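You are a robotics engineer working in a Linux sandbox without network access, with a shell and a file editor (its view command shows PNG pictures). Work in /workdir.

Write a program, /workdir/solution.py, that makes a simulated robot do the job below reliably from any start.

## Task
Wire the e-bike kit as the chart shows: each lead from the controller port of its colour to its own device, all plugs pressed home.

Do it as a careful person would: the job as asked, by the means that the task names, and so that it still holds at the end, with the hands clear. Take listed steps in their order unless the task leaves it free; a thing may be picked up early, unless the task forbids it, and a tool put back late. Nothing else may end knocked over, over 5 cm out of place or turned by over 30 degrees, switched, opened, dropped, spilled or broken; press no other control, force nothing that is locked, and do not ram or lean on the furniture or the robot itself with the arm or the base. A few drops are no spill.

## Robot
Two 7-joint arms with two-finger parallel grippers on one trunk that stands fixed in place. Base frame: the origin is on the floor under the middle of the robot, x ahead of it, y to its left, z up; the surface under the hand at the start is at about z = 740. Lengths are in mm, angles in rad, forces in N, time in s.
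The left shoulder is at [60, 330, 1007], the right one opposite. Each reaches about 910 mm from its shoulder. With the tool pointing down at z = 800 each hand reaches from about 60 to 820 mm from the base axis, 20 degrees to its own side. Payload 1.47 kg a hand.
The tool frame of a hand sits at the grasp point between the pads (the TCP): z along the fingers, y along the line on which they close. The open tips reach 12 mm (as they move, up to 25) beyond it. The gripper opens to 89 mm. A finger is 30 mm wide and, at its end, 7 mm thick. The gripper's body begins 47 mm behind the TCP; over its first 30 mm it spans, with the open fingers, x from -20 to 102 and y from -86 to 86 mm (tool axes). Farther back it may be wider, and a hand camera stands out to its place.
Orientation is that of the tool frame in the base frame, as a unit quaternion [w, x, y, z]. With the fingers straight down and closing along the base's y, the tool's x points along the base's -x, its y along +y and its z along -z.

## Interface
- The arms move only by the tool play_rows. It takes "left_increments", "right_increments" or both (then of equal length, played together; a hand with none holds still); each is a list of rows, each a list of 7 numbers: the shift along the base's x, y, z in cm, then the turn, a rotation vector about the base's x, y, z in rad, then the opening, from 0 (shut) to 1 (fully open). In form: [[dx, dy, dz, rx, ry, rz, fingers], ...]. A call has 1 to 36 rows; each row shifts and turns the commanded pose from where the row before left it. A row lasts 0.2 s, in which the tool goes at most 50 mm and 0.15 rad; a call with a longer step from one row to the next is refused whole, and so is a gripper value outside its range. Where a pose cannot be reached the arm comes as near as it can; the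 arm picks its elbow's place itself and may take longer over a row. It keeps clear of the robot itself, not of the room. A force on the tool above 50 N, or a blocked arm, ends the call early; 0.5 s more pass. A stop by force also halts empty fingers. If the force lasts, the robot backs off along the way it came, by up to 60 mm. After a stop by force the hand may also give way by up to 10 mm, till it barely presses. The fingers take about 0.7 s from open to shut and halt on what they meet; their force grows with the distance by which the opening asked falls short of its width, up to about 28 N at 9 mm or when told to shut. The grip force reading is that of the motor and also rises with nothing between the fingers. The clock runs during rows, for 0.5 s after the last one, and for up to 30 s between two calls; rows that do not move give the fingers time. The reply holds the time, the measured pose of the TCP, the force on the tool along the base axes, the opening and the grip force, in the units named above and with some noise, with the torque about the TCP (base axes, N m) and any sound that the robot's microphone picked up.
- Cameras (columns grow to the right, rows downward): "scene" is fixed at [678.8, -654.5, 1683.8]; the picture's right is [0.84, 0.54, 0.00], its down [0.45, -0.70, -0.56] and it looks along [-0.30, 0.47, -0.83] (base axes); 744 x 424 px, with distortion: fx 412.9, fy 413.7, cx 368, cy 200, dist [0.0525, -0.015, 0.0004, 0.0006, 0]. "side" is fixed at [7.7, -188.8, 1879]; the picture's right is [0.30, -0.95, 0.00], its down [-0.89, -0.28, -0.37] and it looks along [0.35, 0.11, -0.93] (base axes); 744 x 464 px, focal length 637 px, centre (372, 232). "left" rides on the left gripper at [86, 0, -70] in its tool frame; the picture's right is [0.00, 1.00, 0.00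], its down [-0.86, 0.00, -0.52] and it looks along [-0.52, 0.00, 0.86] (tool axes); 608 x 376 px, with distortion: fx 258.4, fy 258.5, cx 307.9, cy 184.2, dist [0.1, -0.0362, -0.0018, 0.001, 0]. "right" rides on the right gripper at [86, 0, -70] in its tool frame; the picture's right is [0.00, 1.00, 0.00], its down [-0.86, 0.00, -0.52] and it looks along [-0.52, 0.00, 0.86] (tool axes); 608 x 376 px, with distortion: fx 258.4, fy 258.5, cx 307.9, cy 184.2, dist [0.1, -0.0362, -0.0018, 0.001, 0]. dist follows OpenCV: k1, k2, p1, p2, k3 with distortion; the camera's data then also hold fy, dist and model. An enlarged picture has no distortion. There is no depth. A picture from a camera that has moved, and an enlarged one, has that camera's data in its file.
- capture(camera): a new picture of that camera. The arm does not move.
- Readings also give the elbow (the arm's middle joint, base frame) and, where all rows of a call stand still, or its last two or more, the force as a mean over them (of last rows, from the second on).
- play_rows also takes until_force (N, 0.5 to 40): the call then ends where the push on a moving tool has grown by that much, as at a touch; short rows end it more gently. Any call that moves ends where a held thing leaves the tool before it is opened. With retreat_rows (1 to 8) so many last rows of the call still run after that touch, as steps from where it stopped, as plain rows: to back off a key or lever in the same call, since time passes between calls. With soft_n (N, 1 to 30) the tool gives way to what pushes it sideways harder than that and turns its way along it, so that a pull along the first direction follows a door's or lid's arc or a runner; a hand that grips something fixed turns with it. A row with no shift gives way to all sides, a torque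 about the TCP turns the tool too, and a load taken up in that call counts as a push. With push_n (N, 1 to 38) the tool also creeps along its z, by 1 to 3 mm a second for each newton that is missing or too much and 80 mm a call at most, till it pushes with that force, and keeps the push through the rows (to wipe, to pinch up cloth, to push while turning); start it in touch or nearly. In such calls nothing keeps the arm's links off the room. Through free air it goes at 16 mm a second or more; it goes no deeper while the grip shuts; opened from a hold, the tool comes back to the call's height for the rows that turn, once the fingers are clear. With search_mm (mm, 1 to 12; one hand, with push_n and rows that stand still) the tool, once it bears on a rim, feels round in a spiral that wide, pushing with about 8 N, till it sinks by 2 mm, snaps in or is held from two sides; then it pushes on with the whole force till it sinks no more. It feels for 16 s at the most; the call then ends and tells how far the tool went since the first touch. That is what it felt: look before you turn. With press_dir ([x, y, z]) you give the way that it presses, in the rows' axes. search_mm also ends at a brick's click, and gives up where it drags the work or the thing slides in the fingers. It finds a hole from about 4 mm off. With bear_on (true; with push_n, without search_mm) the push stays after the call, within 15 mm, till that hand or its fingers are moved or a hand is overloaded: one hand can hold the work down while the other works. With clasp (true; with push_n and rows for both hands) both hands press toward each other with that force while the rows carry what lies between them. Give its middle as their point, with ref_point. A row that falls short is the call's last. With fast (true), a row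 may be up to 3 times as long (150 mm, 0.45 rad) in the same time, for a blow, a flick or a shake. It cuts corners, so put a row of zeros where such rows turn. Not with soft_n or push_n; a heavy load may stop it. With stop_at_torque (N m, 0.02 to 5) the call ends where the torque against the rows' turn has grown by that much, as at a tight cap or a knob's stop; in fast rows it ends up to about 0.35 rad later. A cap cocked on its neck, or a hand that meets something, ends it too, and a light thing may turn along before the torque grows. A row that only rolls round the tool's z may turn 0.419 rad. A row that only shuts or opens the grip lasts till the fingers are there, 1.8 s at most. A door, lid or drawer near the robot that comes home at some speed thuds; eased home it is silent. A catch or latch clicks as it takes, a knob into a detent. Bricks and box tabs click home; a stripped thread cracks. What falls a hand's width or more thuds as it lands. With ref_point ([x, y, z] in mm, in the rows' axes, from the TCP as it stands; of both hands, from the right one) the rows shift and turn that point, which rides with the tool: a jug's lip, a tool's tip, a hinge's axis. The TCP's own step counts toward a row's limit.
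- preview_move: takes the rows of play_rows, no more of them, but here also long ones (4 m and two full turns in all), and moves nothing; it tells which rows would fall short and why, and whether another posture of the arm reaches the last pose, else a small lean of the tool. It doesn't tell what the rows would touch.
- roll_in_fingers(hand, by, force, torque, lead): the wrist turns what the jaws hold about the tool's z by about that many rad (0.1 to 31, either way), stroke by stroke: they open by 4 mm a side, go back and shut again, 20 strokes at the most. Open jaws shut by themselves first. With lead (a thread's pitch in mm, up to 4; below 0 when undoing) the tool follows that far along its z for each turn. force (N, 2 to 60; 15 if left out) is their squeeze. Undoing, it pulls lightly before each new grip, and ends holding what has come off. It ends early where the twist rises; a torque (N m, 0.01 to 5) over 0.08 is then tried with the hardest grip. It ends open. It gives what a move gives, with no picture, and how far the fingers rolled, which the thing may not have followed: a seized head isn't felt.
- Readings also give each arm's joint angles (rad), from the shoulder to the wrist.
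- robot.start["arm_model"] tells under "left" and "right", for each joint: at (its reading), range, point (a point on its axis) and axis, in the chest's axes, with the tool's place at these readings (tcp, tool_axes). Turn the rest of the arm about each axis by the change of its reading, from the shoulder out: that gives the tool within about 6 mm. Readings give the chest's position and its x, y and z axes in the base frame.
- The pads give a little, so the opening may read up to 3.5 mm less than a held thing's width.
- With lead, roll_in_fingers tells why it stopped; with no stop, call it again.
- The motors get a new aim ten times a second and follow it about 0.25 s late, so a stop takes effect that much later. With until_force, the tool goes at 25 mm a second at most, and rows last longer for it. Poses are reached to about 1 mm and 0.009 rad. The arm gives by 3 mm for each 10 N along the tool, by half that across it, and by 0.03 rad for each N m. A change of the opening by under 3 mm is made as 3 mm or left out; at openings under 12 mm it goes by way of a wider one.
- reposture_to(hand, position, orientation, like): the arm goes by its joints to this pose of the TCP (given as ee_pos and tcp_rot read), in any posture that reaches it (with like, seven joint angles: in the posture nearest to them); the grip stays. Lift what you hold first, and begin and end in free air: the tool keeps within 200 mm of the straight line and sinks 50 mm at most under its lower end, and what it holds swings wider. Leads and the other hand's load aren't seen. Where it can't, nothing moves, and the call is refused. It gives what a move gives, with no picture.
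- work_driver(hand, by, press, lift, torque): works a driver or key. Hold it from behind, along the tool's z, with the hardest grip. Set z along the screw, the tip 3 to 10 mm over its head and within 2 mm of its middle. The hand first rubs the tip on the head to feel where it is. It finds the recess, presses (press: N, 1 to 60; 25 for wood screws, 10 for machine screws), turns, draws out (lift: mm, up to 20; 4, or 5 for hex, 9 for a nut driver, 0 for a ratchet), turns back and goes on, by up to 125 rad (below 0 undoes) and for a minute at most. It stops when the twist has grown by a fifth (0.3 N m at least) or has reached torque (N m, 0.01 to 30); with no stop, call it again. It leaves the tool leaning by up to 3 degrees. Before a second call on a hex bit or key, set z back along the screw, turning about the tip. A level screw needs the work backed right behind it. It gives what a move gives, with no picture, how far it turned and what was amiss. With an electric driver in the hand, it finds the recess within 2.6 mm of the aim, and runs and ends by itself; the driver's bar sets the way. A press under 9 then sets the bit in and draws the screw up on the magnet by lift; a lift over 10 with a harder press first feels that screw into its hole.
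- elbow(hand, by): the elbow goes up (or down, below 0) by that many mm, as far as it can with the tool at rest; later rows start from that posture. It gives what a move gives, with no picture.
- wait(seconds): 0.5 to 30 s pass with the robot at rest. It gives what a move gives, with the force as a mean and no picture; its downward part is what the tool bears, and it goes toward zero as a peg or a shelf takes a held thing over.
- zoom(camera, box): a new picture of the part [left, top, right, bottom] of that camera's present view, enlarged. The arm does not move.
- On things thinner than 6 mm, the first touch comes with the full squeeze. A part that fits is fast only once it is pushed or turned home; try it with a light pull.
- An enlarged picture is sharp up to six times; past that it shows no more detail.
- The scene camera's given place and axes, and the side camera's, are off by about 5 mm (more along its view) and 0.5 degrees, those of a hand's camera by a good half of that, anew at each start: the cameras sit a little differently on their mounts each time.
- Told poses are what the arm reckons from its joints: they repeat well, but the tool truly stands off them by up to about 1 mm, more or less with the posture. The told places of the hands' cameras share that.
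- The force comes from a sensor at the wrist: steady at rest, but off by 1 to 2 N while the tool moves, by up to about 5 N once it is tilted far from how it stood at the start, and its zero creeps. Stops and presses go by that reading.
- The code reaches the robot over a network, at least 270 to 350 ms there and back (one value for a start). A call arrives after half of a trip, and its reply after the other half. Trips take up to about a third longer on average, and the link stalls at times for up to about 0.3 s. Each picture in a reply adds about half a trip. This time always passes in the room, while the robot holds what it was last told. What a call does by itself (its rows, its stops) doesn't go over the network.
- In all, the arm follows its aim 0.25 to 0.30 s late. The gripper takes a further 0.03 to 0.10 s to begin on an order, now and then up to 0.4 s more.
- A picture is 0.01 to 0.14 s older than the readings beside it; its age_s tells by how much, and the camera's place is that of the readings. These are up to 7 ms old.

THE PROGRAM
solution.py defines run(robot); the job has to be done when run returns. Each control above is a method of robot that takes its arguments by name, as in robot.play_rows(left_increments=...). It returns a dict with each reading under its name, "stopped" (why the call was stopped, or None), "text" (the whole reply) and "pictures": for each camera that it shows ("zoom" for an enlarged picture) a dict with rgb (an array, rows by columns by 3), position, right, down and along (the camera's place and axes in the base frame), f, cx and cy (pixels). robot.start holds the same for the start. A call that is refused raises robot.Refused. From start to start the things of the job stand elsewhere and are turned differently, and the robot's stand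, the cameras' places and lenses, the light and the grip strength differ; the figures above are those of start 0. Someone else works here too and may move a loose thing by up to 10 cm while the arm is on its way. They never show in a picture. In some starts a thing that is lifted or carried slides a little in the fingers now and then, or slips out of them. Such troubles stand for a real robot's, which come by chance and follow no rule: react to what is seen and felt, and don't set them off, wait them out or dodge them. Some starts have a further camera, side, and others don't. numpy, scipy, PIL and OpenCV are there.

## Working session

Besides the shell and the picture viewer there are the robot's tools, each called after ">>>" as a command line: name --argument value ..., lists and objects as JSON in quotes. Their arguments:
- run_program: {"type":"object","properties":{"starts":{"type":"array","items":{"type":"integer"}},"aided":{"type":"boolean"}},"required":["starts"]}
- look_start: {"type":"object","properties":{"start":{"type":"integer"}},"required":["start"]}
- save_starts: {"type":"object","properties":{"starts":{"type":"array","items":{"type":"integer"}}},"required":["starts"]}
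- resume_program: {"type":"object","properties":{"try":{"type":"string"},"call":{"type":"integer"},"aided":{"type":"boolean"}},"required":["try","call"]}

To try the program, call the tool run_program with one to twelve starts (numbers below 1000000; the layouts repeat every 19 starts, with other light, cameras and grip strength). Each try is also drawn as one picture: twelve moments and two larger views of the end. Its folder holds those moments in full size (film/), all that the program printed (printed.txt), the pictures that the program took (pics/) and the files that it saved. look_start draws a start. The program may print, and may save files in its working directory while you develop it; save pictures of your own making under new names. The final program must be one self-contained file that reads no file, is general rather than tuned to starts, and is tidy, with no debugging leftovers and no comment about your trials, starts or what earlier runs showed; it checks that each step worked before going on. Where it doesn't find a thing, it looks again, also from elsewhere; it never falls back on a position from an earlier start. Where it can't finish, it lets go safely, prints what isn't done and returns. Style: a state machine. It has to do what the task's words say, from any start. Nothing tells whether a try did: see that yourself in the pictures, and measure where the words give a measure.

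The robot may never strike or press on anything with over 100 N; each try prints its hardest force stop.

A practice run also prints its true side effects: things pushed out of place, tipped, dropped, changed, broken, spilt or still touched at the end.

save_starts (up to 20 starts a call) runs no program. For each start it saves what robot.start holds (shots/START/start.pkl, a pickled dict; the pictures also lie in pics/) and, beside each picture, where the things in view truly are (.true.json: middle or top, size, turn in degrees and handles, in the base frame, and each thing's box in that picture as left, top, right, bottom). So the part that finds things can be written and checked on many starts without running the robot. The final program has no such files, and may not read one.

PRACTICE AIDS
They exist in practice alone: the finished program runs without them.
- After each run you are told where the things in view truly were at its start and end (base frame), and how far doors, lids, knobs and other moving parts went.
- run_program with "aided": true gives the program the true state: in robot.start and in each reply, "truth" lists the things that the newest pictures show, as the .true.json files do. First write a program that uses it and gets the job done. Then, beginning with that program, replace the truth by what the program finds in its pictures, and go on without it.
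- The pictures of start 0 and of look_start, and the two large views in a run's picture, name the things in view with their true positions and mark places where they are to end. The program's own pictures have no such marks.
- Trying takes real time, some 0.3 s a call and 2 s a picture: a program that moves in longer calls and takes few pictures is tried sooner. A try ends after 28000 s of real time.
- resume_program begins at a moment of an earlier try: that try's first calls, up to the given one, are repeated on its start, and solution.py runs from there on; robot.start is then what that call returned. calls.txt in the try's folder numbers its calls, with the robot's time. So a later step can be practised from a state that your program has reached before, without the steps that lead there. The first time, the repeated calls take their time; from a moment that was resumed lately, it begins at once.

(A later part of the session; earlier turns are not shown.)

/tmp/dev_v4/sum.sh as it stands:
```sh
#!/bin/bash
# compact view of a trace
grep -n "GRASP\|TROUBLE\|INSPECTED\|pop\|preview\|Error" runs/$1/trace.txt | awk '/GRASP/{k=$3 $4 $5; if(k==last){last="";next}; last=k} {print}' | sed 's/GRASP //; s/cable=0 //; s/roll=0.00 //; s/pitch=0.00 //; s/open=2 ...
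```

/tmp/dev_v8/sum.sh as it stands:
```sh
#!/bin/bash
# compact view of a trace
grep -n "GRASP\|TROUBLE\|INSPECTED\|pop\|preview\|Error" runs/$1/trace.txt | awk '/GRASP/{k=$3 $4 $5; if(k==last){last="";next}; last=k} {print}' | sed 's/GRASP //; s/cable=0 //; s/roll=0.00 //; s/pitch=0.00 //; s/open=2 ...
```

>>> run_program --starts '[5700,5701,5702,5705,5706,5707,5708,5709,5710,5711,5712,5715]'

```text
start 5700: the program ran to its end; ended at 1340 s after 728 calls; force stops 0; side effects: none; picture: runs/035_start5700/film.png
truly, at the start (base frame, mm): red lead middle [232.0, 217.0, 743.0]; red plug middle [225.0, 36.0, 747.0], turned 180.0 degrees; red plug middle [224.0, 399.0, 747.0], turned 0.0 degrees; green lead middle [392.0, -275.0, 743.0]; green plug middle [385.0, -93.0, 747.0], turned 0.0 degrees; green plug middle [385.0, -457.0, 747.0], turned 180.0 degrees; white lead middle [427.0, 135.0, 743.0]; white plug middle [425.0, -47.0, 747.0], turned -179.0 degrees; white plug middle [415.0, 316.0, 747.0], turned 2.0 degrees; purple lead middle [246.0, -230.0, 743.0]; purple plug middle [225.0, -49.0, 747.0], turned 5.0 degrees; orange lead middle [449.0, -374.0, 743.0]; orange plug middle [439.0, -192.0, 747.0], turned 1.0 degrees; orange plug middle [445.0, -556.0, 747.0], turned -179.0 degrees; yellow lead middle [343.0, 283.0, 743.0]; yellow plug middle [316.0, 103.0, 747.0], turned 173.0 degrees
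truly, at the end (base frame, mm): red lead middle [409.0, 219.0, 769.0]; red plug middle [472.0, 78.0, 776.0], turned -93.0 degrees; red plug middle [472.0, 362.0, 776.0], turned -92.0 degrees; green lead middle [395.0, 131.0, 764.0]; green plug middle [472.0, 255.0, 776.0], turned -38.0 degrees; green plug middle [472.0, 6.0, 776.0], turned -90.0 degrees; white lead middle [373.0, 102.0, 757.0]; white plug middle [472.0, 42.0, 776.0], turned 88.0 degrees; white plug middle [472.0, 165.0, 776.0], turned -85.0 degrees; purple lead middle [374.0, -138.0, 760.0]; purple plug middle [472.0, -66.0, 776.0], turned 91.0 degrees; purple plug middle [472.0, -210.0, 776.0], turned -90.0 degrees; orange lead middle [398.0, -157.0, 760.0]; orange plug middle [472.0, -30.0, 776.0], turned -89.0 degrees; orange plug middle [472.0, -285.0, 776.0], turned -90.0 degrees; yellow lead middle [397.0, -232.0, 764.0]
All seven leads are wired.

start 5701: the program ran to its end; ended at 1267 s after 669 calls; force stops 0; side effects: none; picture: runs/035_start5701/film.png
truly, at the start (base frame, mm): red lead middle [299.0, 281.0, 743.0]; red plug middle [275.0, 100.0, 747.0], turned 174.0 degrees; red plug middle [308.0, 462.0, 747.0], turned -5.0 degrees; green lead middle [442.0, -186.0, 743.0]; green plug middle [428.0, -4.0, 747.0], turned 2.0 degrees; green plug middle [441.0, -367.0, 747.0], turned -178.0 degrees; white lead middle [446.0, 313.0, 744.0]; white plug middle [451.0, 132.0, 748.0], turned -126.0 degrees; white plug middle [426.0, 493.0, 747.0], turned 4.0 degrees; purple lead middle [297.0, -144.0, 745.0]; purple plug middle [293.0, 37.0, 747.0], turned -1.0 degrees; purple plug middle [287.0, -324.0, 747.0], turned 179.0 degrees; orange lead middle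 [483.0, -170.0, 743.0]; orange plug middle [468.0, 12.0, 747.0], turned 3.0 degrees; orange plug middle [483.0, -352.0, 747.0], turned -178.0 degrees; yellow lead middle [441.0, 163.0, 743.0]
truly, at the end (base frame, mm): red lead middle [459.0, 269.0, 769.0]; red plug middle [522.0, 128.0, 776.0], turned 94.0 degrees; red plug middle [522.0, 412.0, 776.0], turned -85.0 degrees; green lead middle [445.0, 181.0, 765.0]; green plug middle [522.0, 305.0, 776.0], turned 88.0 degrees; green plug middle [522.0, 56.0, 776.0], turned -91.0 degrees; white lead middle [423.0, 153.0, 758.0]; white plug middle [522.0, 92.0, 776.0], turned -96.0 degrees; white plug middle [522.0, 215.0, 776.0], turned -87.0 degrees; purple lead middle [473.0, -127.0, 765.0]; purple plug middle [522.0, -16.0, 776.0], turned -89.0 degrees; purple plug middle [522.0, -160.0, 776.0], turned -89.0 degrees; orange lead middle [449.0, -108.0, 759.0]; orange plug middle [522.0, 20.0, 776.0], turned 85.0 degrees; orange plug middle [522.0, -235.0, 776.0], turned -91.0 degrees; yellow lead middle [449.0, -181.0, 761.0]
All seven leads are wired.

start 5702: the program ran to its end; ended at 1327 s after 717 calls; force stops 0; side effects: none; picture: runs/035_start5702/film.png
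truly, at the start (base frame, mm): red lead middle [389.0, 330.0, 743.0]; red plug middle [414.0, 150.0, 747.0], turned -170.0 degrees; red plug middle [350.0, 508.0, 747.0], turned 10.0 degrees; green lead middle [501.0, -207.0, 743.0]; green plug middle [493.0, -26.0, 747.0], turned 1.0 degrees; green plug middle [495.0, -389.0, 747.0], turned 180.0 degrees; white lead middle [485.0, 286.0, 743.0]; white plug middle [502.0, 105.0, 747.0], turned -173.0 degrees; white plug middle [453.0, 466.0, 747.0], turned 8.0 degrees; purple lead middle [289.0, -221.0, 743.0]; purple plug middle [264.0, -41.0, 747.0], turned 6.0 degrees; purple plug middle [299.0, -402.0, 747.0], turned -175.0 degrees; orange lead middle [450.0, -296.0, 743.0]; orange plug middle [404.0, -120.0, 747.0], turned 13.0 degrees; orange plug middle [481.0, -475.0, 747.0], turned -168.0 degrees; yellow lead middle [342.0, 188.0, 743.0]
truly, at the end (base frame, mm): red lead middle [459.0, 220.0, 768.0]; red plug middle [522.0, 78.0, 776.0], turned -91.0 degrees; red plug middle [522.0, 362.0, 776.0], turned -89.0 degrees; green lead middle [444.0, 131.0, 766.0]; green plug middle [522.0, 255.0, 776.0], turned 89.0 degrees; green plug middle [522.0, 6.0, 776.0], turned -93.0 degrees; white lead middle [422.0, 102.0, 758.0]; white plug middle [522.0, 42.0, 776.0], turned 94.0 degrees; white plug middle [522.0, 165.0, 776.0], turned -89.0 degrees; purple lead middle [424.0, -138.0, 759.0]; purple plug middle [522.0, -66.0, 776.0], turned -89.0 degrees; purple plug middle [522.0, -210.0, 776.0], turned -92.0 degrees; orange lead middle [449.0, -158.0, 758.0]; orange plug middle [522.0, -30.0, 776.0], turned 87.0 degrees; orange plug middle [522.0, -285.0, 776.0], turned -92.0 degrees; yellow lead middle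 [447.0, -231.0, 767.0]
All seven leads are wired.

start 5705: the program ran to its end; ended at 1409 s after 716 calls; force stops 0; side effects: none; picture: runs/035_start5705/film.png
truly, at the start (base frame, mm): red lead middle [400.0, -78.0, 743.0]; red plug middle [361.0, -255.0, 747.0], turned 170.0 degrees; red plug middle [424.0, 103.0, 747.0], turned -10.0 degrees; green lead middle [599.0, -655.0, 744.0]; green plug middle [614.0, -474.0, 747.0], turned -1.0 degrees; green plug middle [603.0, -837.0, 747.0], turned 178.0 degrees; white lead middle [565.0, -179.0, 743.0]; white plug middle [509.0, -352.0, 747.0], turned -107.0 degrees; white plug middle [607.0, -2.0, 747.0], turned -15.0 degrees; purple lead middle [460.0, -726.0, 743.0]; purple plug middle [413.0, -550.0, 747.0], turned 13.0 degrees; purple plug middle [493.0, -905.0, 747.0], turned -168.0 degrees; orange lead middle [594.0, -554.0, 743.0]; orange plug middle [560.0, -375.0, 747.0], turned 9.0 degrees; orange plug middle [614.0, -735.0, 747.0], turned -172.0 degrees; yellow lead middle [501.0, -254.0, 743.0]
truly, at the end (base frame, mm): red lead middle [559.0, -131.0, 771.0]; red plug middle [622.0, -272.0, 776.0], turned -90.0 degrees; red plug middle [622.0, 12.0, 776.0], turned -92.0 degrees; green lead middle [543.0, -221.0, 765.0]; green plug middle [622.0, -95.0, 776.0], turned -89.0 degrees; green plug middle [622.0, -344.0, 776.0], turned -88.0 degrees; white lead middle [524.0, -244.0, 758.0]; white plug middle [622.0, -308.0, 776.0], turned -91.0 degrees; white plug middle [622.0, -185.0, 776.0], turned -89.0 degrees; purple lead middle [524.0, -488.0, 760.0]; purple plug middle [622.0, -416.0, 776.0], turned 87.0 degrees; purple plug middle [622.0, -560.0,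 776.0], turned -89.0 degrees; orange lead middle [549.0, -508.0, 759.0]; orange plug middle [622.0, -380.0, 776.0], turned 79.0 degrees; orange plug middle [622.0, -635.0, 776.0], turned -91.0 degrees; yellow lead middle [552.0, -579.0, 763.0]
All seven leads are wired.

start 5706: the program ran to its end; ended at 1352 s after 713 calls; force stops 0; side effects: none; picture: runs/035_start5706/film.png
truly, at the start (base frame, mm): red lead middle [346.0, 150.0, 743.0]; red plug middle [357.0, -31.0, 747.0], turned -175.0 degrees; red plug middle [321.0, 331.0, 747.0], turned 6.0 degrees; green lead middle [487.0, -296.0, 743.0]; green plug middle [442.0, -119.0, 747.0], turned 12.0 degrees; green plug middle [517.0, -475.0, 747.0], turned -169.0 degrees; white lead middle [483.0, 206.0, 744.0]; white plug middle [493.0, 24.0, 747.0], turned -175.0 degrees; white plug middle [459.0, 386.0, 747.0], turned -4.0 degrees; purple lead middle [292.0, -289.0, 743.0]; purple plug middle [293.0, -107.0, 747.0], turned -2.0 degrees; purple plug middle [276.0, -470.0, 747.0], turned 177.0 degrees; orange lead middle [409.0, -303.0, 743.0]; orange plug middle [406.0, -121.0, 747.0], turned -1.0 degrees; orange plug middle [409.0, -486.0, 747.0], turned -174.0 degrees; yellow lead middle [449.0, 275.0, 743.0]
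truly, at the end (base frame, mm): red lead middle [460.0, 219.0, 768.0]; red plug middle [522.0, 78.0, 776.0], turned 95.0 degrees; red plug middle [522.0, 362.0, 776.0], turned -85.0 degrees; green lead middle [445.0, 131.0, 763.0]; green plug middle [522.0, 255.0, 776.0], turned 85.0 degrees; green plug middle [522.0, 6.0, 776.0], turned -93.0 degrees; white lead middle [423.0, 104.0, 756.0]; white plug middle [522.0, 42.0, 776.0], turned 94.0 degrees; white plug middle [522.0, 165.0, 776.0], turned 88.0 degrees; purple lead middle [424.0, -138.0, 759.0]; purple plug middle [522.0, -66.0, 776.0], turned -87.0 degrees; purple plug middle [522.0, -210.0, 776.0], turned -90.0 degrees; orange lead middle [448.0, -158.0, 761.0]; orange plug middle [522.0, -30.0, 776.0], turned -83.0 degrees; orange plug middle [522.0, -285.0, 776.0], turned -91.0 degrees; yellow lead middle [447.0, -231.0, 766.0]
All seven leads are wired.

start 5707: the program ran to its end; ended at 1247 s after 669 calls; force stops 0; side effects: none; picture: runs/035_start5707/film.png
truly, at the start (base frame, mm): red lead middle [414.0, 371.0, 744.0]; red plug middle [346.0, 200.0, 747.0], turned 165.0 degrees; red plug middle [465.0, 545.0, 747.0], turned -16.0 degrees; green lead middle [486.0, -222.0, 743.0]; green plug middle [484.0, -40.0, 747.0], turned -1.0 degrees; green plug middle [474.0, -403.0, 747.0], turned 178.0 degrees; white lead middle [442.0, 265.0, 743.0]; white plug middle [435.0, 83.0, 747.0], turned 180.0 degrees; white plug middle [435.0, 447.0, 747.0], turned -14.0 degrees; purple lead middle [374.0, -336.0, 743.0]; purple plug middle [318.0, -167.0, 751.0], turned 147.0 degrees; purple plug middle [408.0, -514.0, 747.0], turned -164.0 degrees; orange lead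 middle [415.0, -167.0, 743.0]; orange plug middle [434.0, 14.0, 747.0], turned -8.0 degrees; orange plug middle [383.0, -346.0, 747.0], turned 172.0 degrees; yellow lead middle [401.0, 224.0, 743.0]
truly, at the end (base frame, mm): red lead middle [460.0, 269.0, 767.0]; red plug middle [522.0, 128.0, 776.0], turned -89.0 degrees; red plug middle [522.0, 412.0, 776.0], turned -89.0 degrees; green lead middle [444.0, 181.0, 766.0]; green plug middle [522.0, 56.0, 776.0], turned -90.0 degrees; white lead middle [422.0, 153.0, 759.0]; white plug middle [522.0, 92.0, 776.0], turned 125.0 degrees; white plug middle [522.0, 215.0, 776.0], turned -89.0 degrees; purple lead middle [425.0, -88.0, 759.0]; purple plug middle [522.0, -16.0, 776.0], turned -93.0 degrees; purple plug middle [522.0, -160.0, 776.0], turned -90.0 degrees; orange lead middle [448.0, -108.0, 761.0]; orange plug middle [522.0, 20.0, 776.0], turned -88.0 degrees; orange plug middle [522.0, -235.0, 776.0], turned 102.0 degrees; yellow lead middle [452.0, -183.0, 770.0]; yellow plug middle [522.0, -310.0, 776.0], turned -87.0 degrees
All seven leads are wired.

start 5708: the program ran to its end; ended at 1436 s after 755 calls; force stops 0; side effects: none; picture: runs/035_start5708/film.png
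truly, at the start (base frame, mm): red lead middle [400.0, 256.0, 745.0]; red plug middle [348.0, 82.0, 747.0], turned 165.0 degrees; red plug middle [434.0, 434.0, 747.0], turned -13.0 degrees; green lead middle [474.0, -365.0, 743.0]; green plug middle [480.0, -183.0, 747.0], turned -4.0 degrees; green plug middle [454.0, -546.0, 747.0], turned 176.0 degrees; white lead middle [516.0, 248.0, 743.0]; white plug middle [519.0, 57.0, 747.0], turned 174.0 degrees; white plug middle [554.0, 419.0, 747.0], turned -6.0 degrees; purple lead middle [335.0, -394.0, 744.0]; purple plug middle [316.0, -216.0, 748.0], turned -24.0 degrees; purple plug middle [328.0, -574.0, 747.0], turned 180.0 degrees; orange lead middle [345.0, -330.0, 743.0]; orange plug middle [275.0, -167.0, 747.0], turned 28.0 degrees; orange plug middle [398.0, -503.0, 747.0], turned -159.0 degrees; yellow lead middle [391.0, 205.0, 744.0]
truly, at the end (base frame, mm): red lead middle [459.0, 170.0, 770.0]; red plug middle [522.0, 28.0, 776.0], turned -91.0 degrees; red plug middle [522.0, 312.0, 776.0], turned -93.0 degrees; green lead middle [444.0, 81.0, 765.0]; green plug middle [522.0, 205.0, 776.0], turned 89.0 degrees; white lead middle [431.0, 72.0, 757.0]; white plug middle [522.0, -8.0, 776.0], turned 90.0 degrees; white plug middle [522.0, 115.0, 776.0], turned -85.0 degrees; purple lead middle [425.0, -188.0, 758.0]; purple plug middle [522.0, -116.0, 776.0], turned -108.0 degrees; purple plug middle [522.0, -260.0, 776.0], turned -89.0 degrees; orange lead middle [446.0, -207.0, 767.0]; orange plug middle [522.0, -80.0, 776.0], turned 91.0 degrees; orange plug middle [522.0, -335.0, 776.0], turned -87.0 degrees; yellow lead middle [450.0, -282.0, 770.0]; yellow plug middle [522.0, -410.0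, 776.0], turned 90.0 degrees
All seven leads are wired.

start 5709: the program ran to its end; ended at 1388 s after 725 calls; force stops 0; side effects: none; picture: runs/035_start5709/film.png
truly, at the start (base frame, mm): red lead middle [329.0, 382.0, 743.0]; red plug middle [289.0, 205.0, 747.0], turned 169.0 degrees; red plug middle [355.0, 562.0, 747.0], turned -10.0 degrees; green lead middle [401.0, -209.0, 743.0]; green plug middle [387.0, -27.0, 747.0], turned 3.0 degrees; green plug middle [401.0, -390.0, 747.0], turned -178.0 degrees; white lead middle [414.0, 217.0, 743.0]; white plug middle [395.0, 36.0, 747.0], turned 176.0 degrees; white plug middle [419.0, 399.0, 747.0], turned -3.0 degrees; purple lead middle [258.0, -103.0, 743.0]; purple plug middle [242.0, 78.0, 747.0], turned 3.0 degrees; purple plug middle [258.0, -285.0, 747.0], turned -178.0 degrees; orange lead middle [354.0, -209.0, 743.0]; orange plug middle [349.0, -28.0, 747.0], turned 0.0 degrees; orange plug middle [345.0, -391.0, 747.0], turned 179.0 degrees; yellow lead middle [377.0, 300.0, 743.0]
truly, at the end (base frame, mm): red lead middle [409.0, 320.0, 769.0]; red plug middle [472.0, 178.0, 776.0], turned 84.0 degrees; red plug middle [472.0, 462.0, 776.0], turned -87.0 degrees; green lead middle [394.0, 231.0, 765.0]; green plug middle [472.0, 355.0, 776.0], turned -85.0 degrees; green plug middle [472.0, 106.0, 776.0], turned -91.0 degrees; white lead middle [372.0, 201.0, 758.0]; white plug middle [472.0, 142.0, 776.0], turned -93.0 degrees; white plug middle [472.0, 265.0, 776.0], turned -64.0 degrees; purple lead middle [374.0, -38.0, 760.0]; purple plug middle [472.0, 34.0, 776.0], turned -90.0 degrees; purple plug middle [472.0, -110.0, 776.0], turned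 -86.0 degrees; orange lead middle [399.0, -58.0, 759.0]; orange plug middle [472.0, 70.0, 776.0], turned 78.0 degrees; orange plug middle [472.0, -185.0, 776.0], turned -91.0 degrees; yellow lead middle [402.0, -133.0, 761.0]
All seven leads are wired.

start 5710: the program ran to its end; ended at 1360 s after 704 calls; force stops 0; side effects: eb green lead a on the floor; eb green lead b on the floor; picture: runs/035_start5710/film.png
truly, at the start (base frame, mm): red lead middle [302.0, 233.0, 743.0]; red plug middle [287.0, 52.0, 747.0], turned 177.0 degrees; red plug middle [303.0, 415.0, 747.0], turned -2.0 degrees; green lead middle [480.0, -216.0, 743.0]; green plug middle [462.0, -34.0, 747.0], turned 4.0 degrees; green plug middle [483.0, -397.0, 747.0], turned -177.0 degrees; white lead middle [393.0, 237.0, 743.0]; white plug middle [327.0, 68.0, 747.0], turned 161.0 degrees; white plug middle [446.0, 412.0, 747.0], turned -19.0 degrees; purple lead middle [321.0, -296.0, 743.0]; purple plug middle [299.0, -116.0, 747.0], turned 5.0 degrees; purple plug middle [328.0, -478.0, 747.0], turned -176.0 degrees; orange lead middle [389.0, -187.0, 743.0]; orange plug middle [385.0, -5.0, 747.0], turned 0.0 degrees; orange plug middle [380.0, -368.0, 747.0], turned 179.0 degrees; yellow lead middle [469.0, 371.0, 743.0]
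truly, at the end (base frame, mm): red lead middle [459.0, 270.0, 769.0]; red plug middle [522.0, 128.0, 776.0], turned 87.0 degrees; red plug middle [522.0, 412.0, 776.0], turned -69.0 degrees; green lead middle [236.0, -244.0, 4.0]; green plug middle [338.0, -129.0, 7.0], turned -179.0 degrees; green plug middle [70.0, -260.0, 8.0], turned -176.0 degrees; white lead middle [422.0, 150.0, 760.0]; white plug middle [522.0, 92.0, 776.0], turned -92.0 degrees; white plug middle [522.0, 215.0, 776.0], turned -87.0 degrees; purple lead middle [424.0, -88.0, 760.0]; purple plug middle [522.0, -16.0, 776.0], turned -84.0 degrees; purple plug middle [522.0, -160.0, 776.0], turned -91.0 degrees; orange lead middle [448.0, -108.0, 761.0]; orange plug middle [522.0, 20.0, 776.0], turned -92.0 degrees; orange plug middle [522.0, -235.0, 776.0], turned -89.0 degrees; yellow lead middle [447.0, -181.0, 767.0]
Not plugged in: green, display

start 5711: the program ran to its end; ended at 1421 s after 726 calls; force stops 0; side effects: none; picture: runs/035_start5711/film.png
truly, at the start (base frame, mm): red lead middle [482.0, 252.0, 743.0]; red plug middle [441.0, 75.0, 747.0], turned 169.0 degrees; red plug middle [509.0, 432.0, 747.0], turned -10.0 degrees; green lead middle [610.0, -280.0, 747.0]; green plug middle [586.0, -93.0, 747.0], turned 0.0 degrees; green plug middle [583.0, -457.0, 747.0], turned 179.0 degrees; white lead middle [568.0, 163.0, 743.0]; white plug middle [593.0, -17.0, 747.0], turned -170.0 degrees; white plug middle [528.0, 340.0, 747.0], turned 11.0 degrees; purple lead middle [366.0, -322.0, 743.0]; purple plug middle [364.0, -140.0, 747.0], turned -1.0 degrees; purple plug middle [354.0, -503.0, 747.0], turned 178.0 degrees; orange lead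 middle [525.0, -393.0, 743.0]; orange plug middle [506.0, -212.0, 747.0], turned 4.0 degrees; orange plug middle [529.0, -575.0, 747.0], turned -177.0 degrees; yellow lead middle [498.0, 57.0, 743.0]
truly, at the end (base frame, mm): red lead middle [561.0, 170.0, 764.0]; red plug middle [622.0, 28.0, 776.0], turned -83.0 degrees; red plug middle [622.0, 312.0, 776.0], turned -87.0 degrees; green lead middle [542.0, 86.0, 763.0]; green plug middle [622.0, 205.0, 776.0], turned 90.0 degrees; green plug middle [622.0, -44.0, 776.0], turned 89.0 degrees; white lead middle [523.0, 52.0, 756.0]; white plug middle [622.0, -8.0, 776.0], turned 92.0 degrees; white plug middle [622.0, 115.0, 776.0], turned -89.0 degrees; purple lead middle [524.0, -188.0, 759.0]; purple plug middle [622.0, -116.0, 776.0], turned -91.0 degrees; purple plug middle [622.0, -260.0, 776.0], turned -89.0 degrees; orange lead middle [548.0, -208.0, 761.0]; orange plug middle [622.0, -80.0, 776.0], turned 87.0 degrees; orange plug middle [622.0, -335.0, 776.0], turned -90.0 degrees; yellow lead middle [547.0, -282.0, 766.0]
All seven leads are wired.

start 5712: the program ran to its end; ended at 1276 s after 678 calls; force stops 0; side effects: none; picture: runs/035_start5712/film.png
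truly, at the start (base frame, mm): red lead middle [428.0, 259.0, 743.0]; red plug middle [394.0, 80.0, 747.0], turned 176.0 degrees; red plug middle [460.0, 439.0, 747.0], turned -11.0 degrees; green lead middle [563.0, -299.0, 745.0]; green plug middle [557.0, -120.0, 747.0], turned -173.0 degrees; green plug middle [547.0, -479.0, 747.0], turned -8.0 degrees; white lead middle [558.0, 209.0, 743.0]; white plug middle [570.0, 27.0, 747.0], turned -174.0 degrees; white plug middle [533.0, 389.0, 747.0], turned 6.0 degrees; purple lead middle [469.0, -230.0, 743.0]; purple plug middle [512.0, -54.0, 747.0], turned -16.0 degrees; purple plug middle [412.0, -403.0, 747.0], turned 164.0 degrees; orange lead middle [547.0, -402.0, 744.0]; orange plug middle [510.0, -226.0, 747.0], turned 13.0 degrees; orange plug middle [575.0, -582.0, 747.0], turned -164.0 degrees; yellow lead middle [443.0, 143.0, 743.0]
truly, at the end (base frame, mm): red lead middle [560.0, 170.0, 768.0]; red plug middle [622.0, 28.0, 776.0], turned -82.0 degrees; red plug middle [622.0, 312.0, 776.0], turned 83.0 degrees; green lead middle [548.0, 78.0, 765.0]; green plug middle [622.0, 205.0, 776.0], turned 91.0 degrees; green plug middle [622.0, -44.0, 776.0], turned -91.0 degrees; white lead middle [523.0, 54.0, 757.0]; white plug middle [622.0, -8.0, 776.0], turned 92.0 degrees; white plug middle [622.0, 115.0, 776.0], turned -84.0 degrees; purple lead middle [524.0, -188.0, 760.0]; purple plug middle [622.0, -116.0, 776.0], turned -58.0 degrees; purple plug middle [622.0, -260.0, 776.0], turned -90.0 degrees; orange lead middle [550.0, -208.0, 765.0]; orange plug middle [622.0, -80.0, 776.0], turned 89.0 degrees; orange plug middle [622.0, -335.0, 776.0], turned 89.0 degrees; yellow lead middle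 [549.0, -282.0, 762.0]
All seven leads are wired.

start 5715: the program ran to its end; ended at 1580 s after 783 calls; force stops 0; side effects: none; picture: runs/035_start5715/film.png
truly, at the start (base frame, mm): red lead middle [400.0, 143.0, 743.0]; red plug middle [382.0, -38.0, 747.0], turned 176.0 degrees; red plug middle [402.0, 325.0, 747.0], turned -3.0 degrees; green lead middle [582.0, -400.0, 745.0]; green plug middle [540.0, -223.0, 747.0], turned 16.0 degrees; green plug middle [643.0, -572.0, 747.0], turned -164.0 degrees; white lead middle [508.0, 70.0, 743.0]; white plug middle [547.0, -107.0, 747.0], turned -166.0 degrees; white plug middle [454.0, 244.0, 747.0], turned 15.0 degrees; purple lead middle [414.0, -330.0, 743.0]; purple plug middle [404.0, -149.0, 747.0], turned 1.0 degrees; purple plug middle [410.0, -512.0, 747.0], turned -179.0 degrees; orange lead middle [584.0, -375.0, 743.0]; orange plug middle [585.0, -193.0, 747.0], turned -2.0 degrees; orange plug middle [568.0, -556.0, 747.0], turned 177.0 degrees; yellow lead middle [584.0, 170.0, 743.0]
truly, at the end (base frame, mm): red lead middle [561.0, 170.0, 765.0]; red plug middle [622.0, 28.0, 776.0], turned 105.0 degrees; red plug middle [622.0, 312.0, 776.0], turned -91.0 degrees; green lead middle [546.0, 76.0, 766.0]; green plug middle [622.0, 205.0, 776.0], turned -89.0 degrees; green plug middle [622.0, -44.0, 776.0], turned -85.0 degrees; white lead middle [523.0, 52.0, 758.0]; white plug middle [622.0, -8.0, 776.0], turned -88.0 degrees; white plug middle [622.0, 115.0, 776.0], turned 81.0 degrees; purple lead middle [533.0, -183.0, 760.0]; purple plug middle [622.0, -116.0, 776.0], turned 90.0 degrees; purple plug middle [622.0, -260.0, 776.0], turned 90.0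 degrees; orange lead middle [559.0, -211.0, 759.0]; orange plug middle [622.0, -80.0, 776.0], turned 89.0 degrees; orange plug middle [622.0, -335.0, 776.0], turned 91.0 degrees; yellow lead middle [560.0, -277.0, 760.0]
All seven leads are wired.
```

```bash
cd /workdir; bash dev/sum.sh 035_start5710 130 | head -24; grep -n "loose" runs/035_start5710/trace.txt | head -9 | sed 's/ [^g ][(][^ ]*//g' | cut -c1-150; cat dev/show.py; echo; grep -n "CHANGED\|TROUBLE" runs/035*/trace.txt | cut -c15-140
```

```text
28: left yellow port=None spot=(188,126) yaw=-110 like=0.93
56: left white port=white spot=(54,207) yaw=-112 lane=220 like=0.91
104: left white port=headlamp spot=(339,131) yaw=64 pitch=-0.08 like=0.85
152: left green port=display spot=(-61,71) yaw=94 open=21 lane=100 like=0.97
200: right blue port=pedal sensor spot=(-453,161) yaw=-90 lane=140 like=0.99
247: right blue port=blue spot=(-127,169) yaw=92 like=0.97
294: right orange port=None spot=(-379,155) yaw=-92 like=0.95
321: left green port=green spot=(-5,136) yaw=-74 like=0.97
336: TROUBLE take -> LET_GO 
349: left green port=green spot=(-4,141) yaw=-72 like=0.96
364: TROUBLE take -> LET_GO 
376: TROUBLE choose -> DRAW_OUT 
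382: #277 t560 l n6 uf=None -> (286,37,55.1) F[0.2, -0.3, 0.3] w14.5 j7 0.21 HEARD pop 
397: right orange port=orange spot=(-125,149) yaw=90 lane=140 like=0.98
444: right orange port=horn spot=(-286,175) yaw=-96 like=0.97
491: right purple port=purple spot=(-141,235) yaw=97 lane=140 like=0.95
538: right purple port=tail lamp spot=(-303,219) yaw=-106 like=0.98
584: left red port=red spot=(39,246) yaw=-94 lane=140 like=0.99
632: left red port=battery spot=(369,223) yaw=108 pitch=-0.16 like=0.98
680: left green port=display spot=(328,112) yaw=62 open=21 lane=140 like=0.96
727: TROUBLE choose -> DRAW_OUT 
733: #531 t1022 l n6 uf=None -> (286,37,54.8) F[0.3, -0.7, 0.1] w14.0 j7 0.12 HEARD pop 
748: right yellow port=throttle spot=(44,147) yaw=-82 lane=220 like=0.91
767: TROUBLE line_up -> LAY_DOWN 
25:   loose g(-415,53)/-88/0.99 g(-56,71)/94/0.98
53:   loose g(-415,53)/-88/0.99 g(-55,72)/94/0.98
101:   loose g(-415,53)/-88/0.99 g(-55,72)/94/0.97
149:   loose g(-415,53)/-88/0.99 g(-55,72)/94/0.97
197:   loose g(-11,136)/-74/0.98
244:   loose g(-10,135)/-73/0.97
291:   loose g(-11,136)/-75/0.98
319:   loose g(-11,135)/-74/0.97
347:   loose g(-9,139)/-72/0.96
import sys,pickle; sys.path.insert(0,'/workdir/dev')
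from lib import *
from viz import draw
from mont import mont
def load(run):
    D=pickle.load(open(f'/workdir/runs/{run}/snap.pkl','rb')); D['B']=Board(*D['board']); return D
def maps_of(D,s):
    return [TableMap(View({**p,'rgb':cv2.imdecode(p['rgb'],1)},m),D['B'],WIDE_OPEN,(a,b+1),(-80,TABLE_DEPTH)) for p,m,a,b in s['views']]
if __name__=='__main__':
    D=load(sys.argv[1]); sel=[int(a) for a in sys.argv[2:]] or range(len(D['snaps'])); ims=[]
    sc=0.62 if len(sel)>4 else 1.2
    for i in sel:
        s=D['snaps'][i]; im=draw(maps_of(D,s),[Plug(*p) for p in s['loose']],D['B'],u=(-600,600),d=(-35,300),scale=sc,marks=[s['spot']] if 'spot' in s else [])
        cv2.putText(im,'%d #%d'%(i,s['n']),(3,im.shape[0]-5),0,.5,(0,255,255),1); ims.append(im)
    mont(ims,'/tmp/m.png',2 if len(sel)>4 else 1)

5701/trace.txt:141:   SEEN green dp 3.7 d [ 1.5  0.  -0.7] CHANGED pitch 0.04 offset (0.0, 0.0)
5707/trace.txt:94:   SEEN white dp -4.0 d [-0.4  0.  -0.3] CHANGED pitch -0.15 offset (0.0, 0.0)
5707/trace.txt:426:   SEEN purple dp 1.4 d [ 3.   0.  -3.3] CHANGED pitch 0.02 offset (0.0, 0.0)
5710/trace.txt:336:   TROUBLE take -> LET_GO 
5710/trace.txt:364:   TROUBLE take -> LET_GO 
5710/trace.txt:376:   TROUBLE choose -> DRAW_OUT 
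5710/trace.txt:727:   TROUBLE choose -> DRAW_OUT 
5710/trace.txt:767:   TROUBLE line_up -> LAY_DOWN 
5710/trace.txt:892:   TROUBLE choose -> LOOK 
5710/trace.txt:910:   TROUBLE choose -> LOOK 
5710/trace.txt:928:   TROUBLE choose -> INSPECT 
5711/trace.txt:141:   SEEN white dp 3.7 d [ 1.4  0.  -0.7] CHANGED pitch 0.04 offset (0.0, 0.0)
5712/trace.txt:503:   SEEN yellow dp -2.9 d [-4.2  0.  -0.7] CHANGED pitch -0.05 offset (0.0, 0.0)
5715/trace.txt:147:   TROUBLE carry -> LAY_DOWN 
```

```bash
cd /workdir; bash dev/sum.sh 035_start5710 130 | tail -n +25; sed -n '321,396p' runs/035_start5710/trace.txt | grep -v "capture\|^== LOOK\|^== CHOOSE" | cut -c1-135; python3 dev/show.py 035_start5710 6 7 8 9 10 16 17 18 19 20
```

```text
783: right yellow port=yellow spot=(31,199) yaw=86 lane=140 like=0.97
838: right yellow port=throttle spot=(-336,215) yaw=-97 like=0.91
892: TROUBLE choose -> LOOK 
910: TROUBLE choose -> LOOK 
928: TROUBLE choose -> INSPECT 
937: INSPECTED -> FINISH 12 w:-0.3/0.97 r:-2.0/0.97 r:-1.3/0.98 p:-0.9/0.99 w:-2.4/0.80 o:-0.5/0.97 y:-0.1/0.91 b:-0.8/0.98 y:0.9/
   GRASP left green port=green cable=0 spot=(-5,136,7.0) yaw=-74 open=26 roll=0.00 pitch=0.00 lane=85 like=0.97
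== AIM #234
     #235 t481 l n12 uf=None -> (-5,136,149.9) F[0.0, -0.4, 0.3] w25.5 j7 -0.43  
     #236 zoom left 
   GRASP left green port=green cable=0 spot=(-2,139,7.0) yaw=-70 open=26 roll=0.00 pitch=0.00 lane=85 like=0.99
== TAKE #236
     #237 t483 l n1 uf=None -> (-1,138,149.9) F[0.0, -0.5, 0.0] w25.5 j7 -0.40  
     #238 t488 l n3 uf=6.0 -> (-2,139,43.9) F[-0.1, -0.2, 0.3] w25.5 j7 -0.14  
     #239 t489 l n4 uf=3.0 -> (-2,138,32.3) F[0.4, -0.4, 0.5] w25.5 j7 -0.12  
     #240 t492 l n12 uf=3.0 -> (-2,139,25.2) F[0.2, -0.2, 0.6] w25.5 j7 -0.10  STOP stopped in row 10 (left hand): the force on the too
     #241 t493 l n1 uf=None -> (-2,139,26.1) F[0.1, -0.3, 0.4] w25.5 j7 -0.10  
     #242 t494 l n1 uf=None -> (-2,139,26.0) F[0.2, -0.1, 0.4] w15.2 j7 -0.10  
     #243 t496 l n1 uf=None -> (-2,139,26.0) F[0.2, -0.3, 0.4] w26.0 j7 -0.10  
     #244 t496 l n1 uf=None -> (-2,139,29.5) F[0.3, -0.3, 0.7] w26.0 j7 -0.11  
     #245 t498 l n1 uf=None -> (-2,139,29.2) F[0.1, -0.4, 0.6] w15.6 j7 -0.11  
   TROUBLE take -> LET_GO 
== LET_GO #245
     #246 t499 l n1 uf=None -> (-2,138,29.3) F[0.1, -0.3, 0.3] w26.5 j7 -0.11  
     #247 t500 l n3 uf=None -> (-2,139,149.3) F[0.2, -0.1, 0.2] w26.5 j7 -0.39  
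     #248 t504 l n13 uf=None -> (522,203,259.7) F[0.0, -0.6, 0.7] w88.8 j7 -0.72  
     #249 t506 r n8 uf=None -> (-280,98,311.9) F[0.4, -0.2, 0.1] w88.8 j7 0.15  
     #251 t509 r n8 uf=None -> (-559,207,260.1) F[0.7, -0.5, 0.3] w88.8 j7 -0.48  
     #252 t512 l n7 uf=None -> (279,98,312.5) F[-0.4, -0.2, 0.3] w88.8 j7 -0.14  
   loose r(393,229)/89/0.97 r(33,247)/-95/0.98 g(-9,139)/-72/0.96 o(-118,148)/89/0.98 o(-475,142)/-89/0.94 p(-495,209)/-87/0.99 p(-135,
   GRASP left green port=green cable=0 spot=(-4,141,7.0) yaw=-72 open=26 roll=0.00 pitch=0.00 lane=85 like=0.96
== AIM #254
     #255 t517 l n11 uf=None -> (-4,141,150.7) F[0.0, -0.1, 0.3] w25.5 j7 -0.40  
     #256 zoom left 
   GRASP left green port=green cable=0 spot=(1,143,7.0) yaw=-69 open=26 roll=0.00 pitch=0.00 lane=85 like=0.99
== TAKE #256
     #257 t519 l n1 uf=None -> (1,143,149.6) F[-0.4, -0.3, 0.1] w25.5 j7 -0.38  
     #258 t524 l n3 uf=6.0 -> (0,143,44.2) F[0.1, 0.0, 0.4] w25.5 j7 -0.09  
     #259 t525 l n4 uf=3.0 -> (1,143,31.1) F[0.4, -0.3, 0.2] w25.5 j7 -0.07  
     #260 t528 l n10 uf=3.0 -> (1,142,25.0) F[0.2, -0.5, 0.6] w25.5 j7 -0.04  STOP stopped in row 9 (left hand): the force on the tool 
     #261 t529 l n1 uf=None -> (0,143,25.9) F[0.4, -0.2, 0.4] w25.5 j7 -0.04  
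     #262 t530 l n1 uf=None -> (1,143,25.8) F[0.3, -0.1, 0.4] w15.6 j7 -0.04  
     #263 t531 l n1 uf=None -> (1,143,25.8) F[0.3, -0.3, 0.4] w26.0 j7 -0.04  
     #264 t532 l n1 uf=None -> (1,143,28.9) F[0.2, -0.7, 0.3] w26.0 j7 -0.05  
     #265 t534 l n1 uf=None -> (1,143,28.5) F[0.0, -0.3, 0.3] w15.6 j7 -0.05  
   TROUBLE take -> LET_GO 
== LET_GO #265
     #266 t535 l n1 uf=None -> (1,143,28.5) F[-0.2, -0.4, 0.2] w26.5 j7 -0.05  
     #267 t536 l n3 uf=None -> (1,143,150.1) F[0.3, 0.3, -0.2] w26.5 j7 -0.36  
     #268 t539 l n11 uf=None -> (280,98,312.3) F[0.1, -0.4, 0.5] w88.8 j7 -0.15  
     #270 t542 l n7 uf=None -> (521,203,260.1) F[-0.1, -0.4, 0.5] w88.8 j7 -0.72  
     #271 t544 r n8 uf=None -> (-280,99,312.0) F[0.5, -0.6, -0.2] w88.8 j7 0.14  
   loose r(393,229)/90/0.98 r(33,246)/-95/0.99 g(-6,144)/-73/0.96C o(-119,149)/90/0.98 o(-475,142)/-89/0.94 p(-496,209)/-87/0.99 p(-135
   TROUBLE choose -> DRAW_OUT 
== DRAW_OUT #272
     #273 t550 r n8 uf=None -> (-559,207,260.4) F[0.6, -0.4, 0.5] w88.8 j7 -0.48  
     #274 t553 l n9 uf=None -> (285,21,149.7) F[-0.2, -0.7, -0.2] w21.6 j7 0.09  
     #275 t557 l n3 uf=6.0 -> (287,22,55.6) F[0.2, -0.4, 0.4] w21.6 j7 0.23  
     #276 t558 l n1 uf=None -> (287,22,55.4) F[-0.2, -0.4, 0.6] w14.5 j7 0.23  
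     #277 t560 l n6 uf=None -> (286,37,55.1) F[0.2, -0.3, 0.3] w14.5 j7 0.21 HEARD pop 
== LAY_DOWN #277
     #279 t567 l n15 uf=5.0 -> (316,113,87.8) F[-0.1, 0.0, 0.3] w14.5 j7 1.34  
     #280 t571 l n16 uf=4.0 -> (316,113,26.6) F[0.5, -0.1, 0.5] w14.0 j7 1.59  
== LET_GO #280
     #281 t573 l n1 uf=None -> (316,113,26.6) F[0.3, -0.2, 0.7] w22.1 j7 1.59  
     #282 t574 l n3 uf=None -> (316,113,150.3) F[-0.1, 0.1, 0.4] w22.1 j7 1.25  
     #283 t578 l n13 uf=None -> (280,98,312.0) F[0.1, -0.1, 0.4] w88.8 j7 -0.06  
     #285 t580 l n7 uf=None -> (521,203,259.6) F[0.3, -0.5, 0.7] w88.8 j7 -0.64  
     #286 t583 r n8 uf=None -> (-281,98,312.6) F[0.7, -0.5, 0.3] w88.8 j7 0.15  
   loose r(394,229)/89/0.97 r(33,246)/-94/0.98 g(333,110)/63/0.97 g(-10,144)/-66/0.97 o(-119,149)/90/0.98 o(-475,142)/-90/0.94 p(-495,2
```

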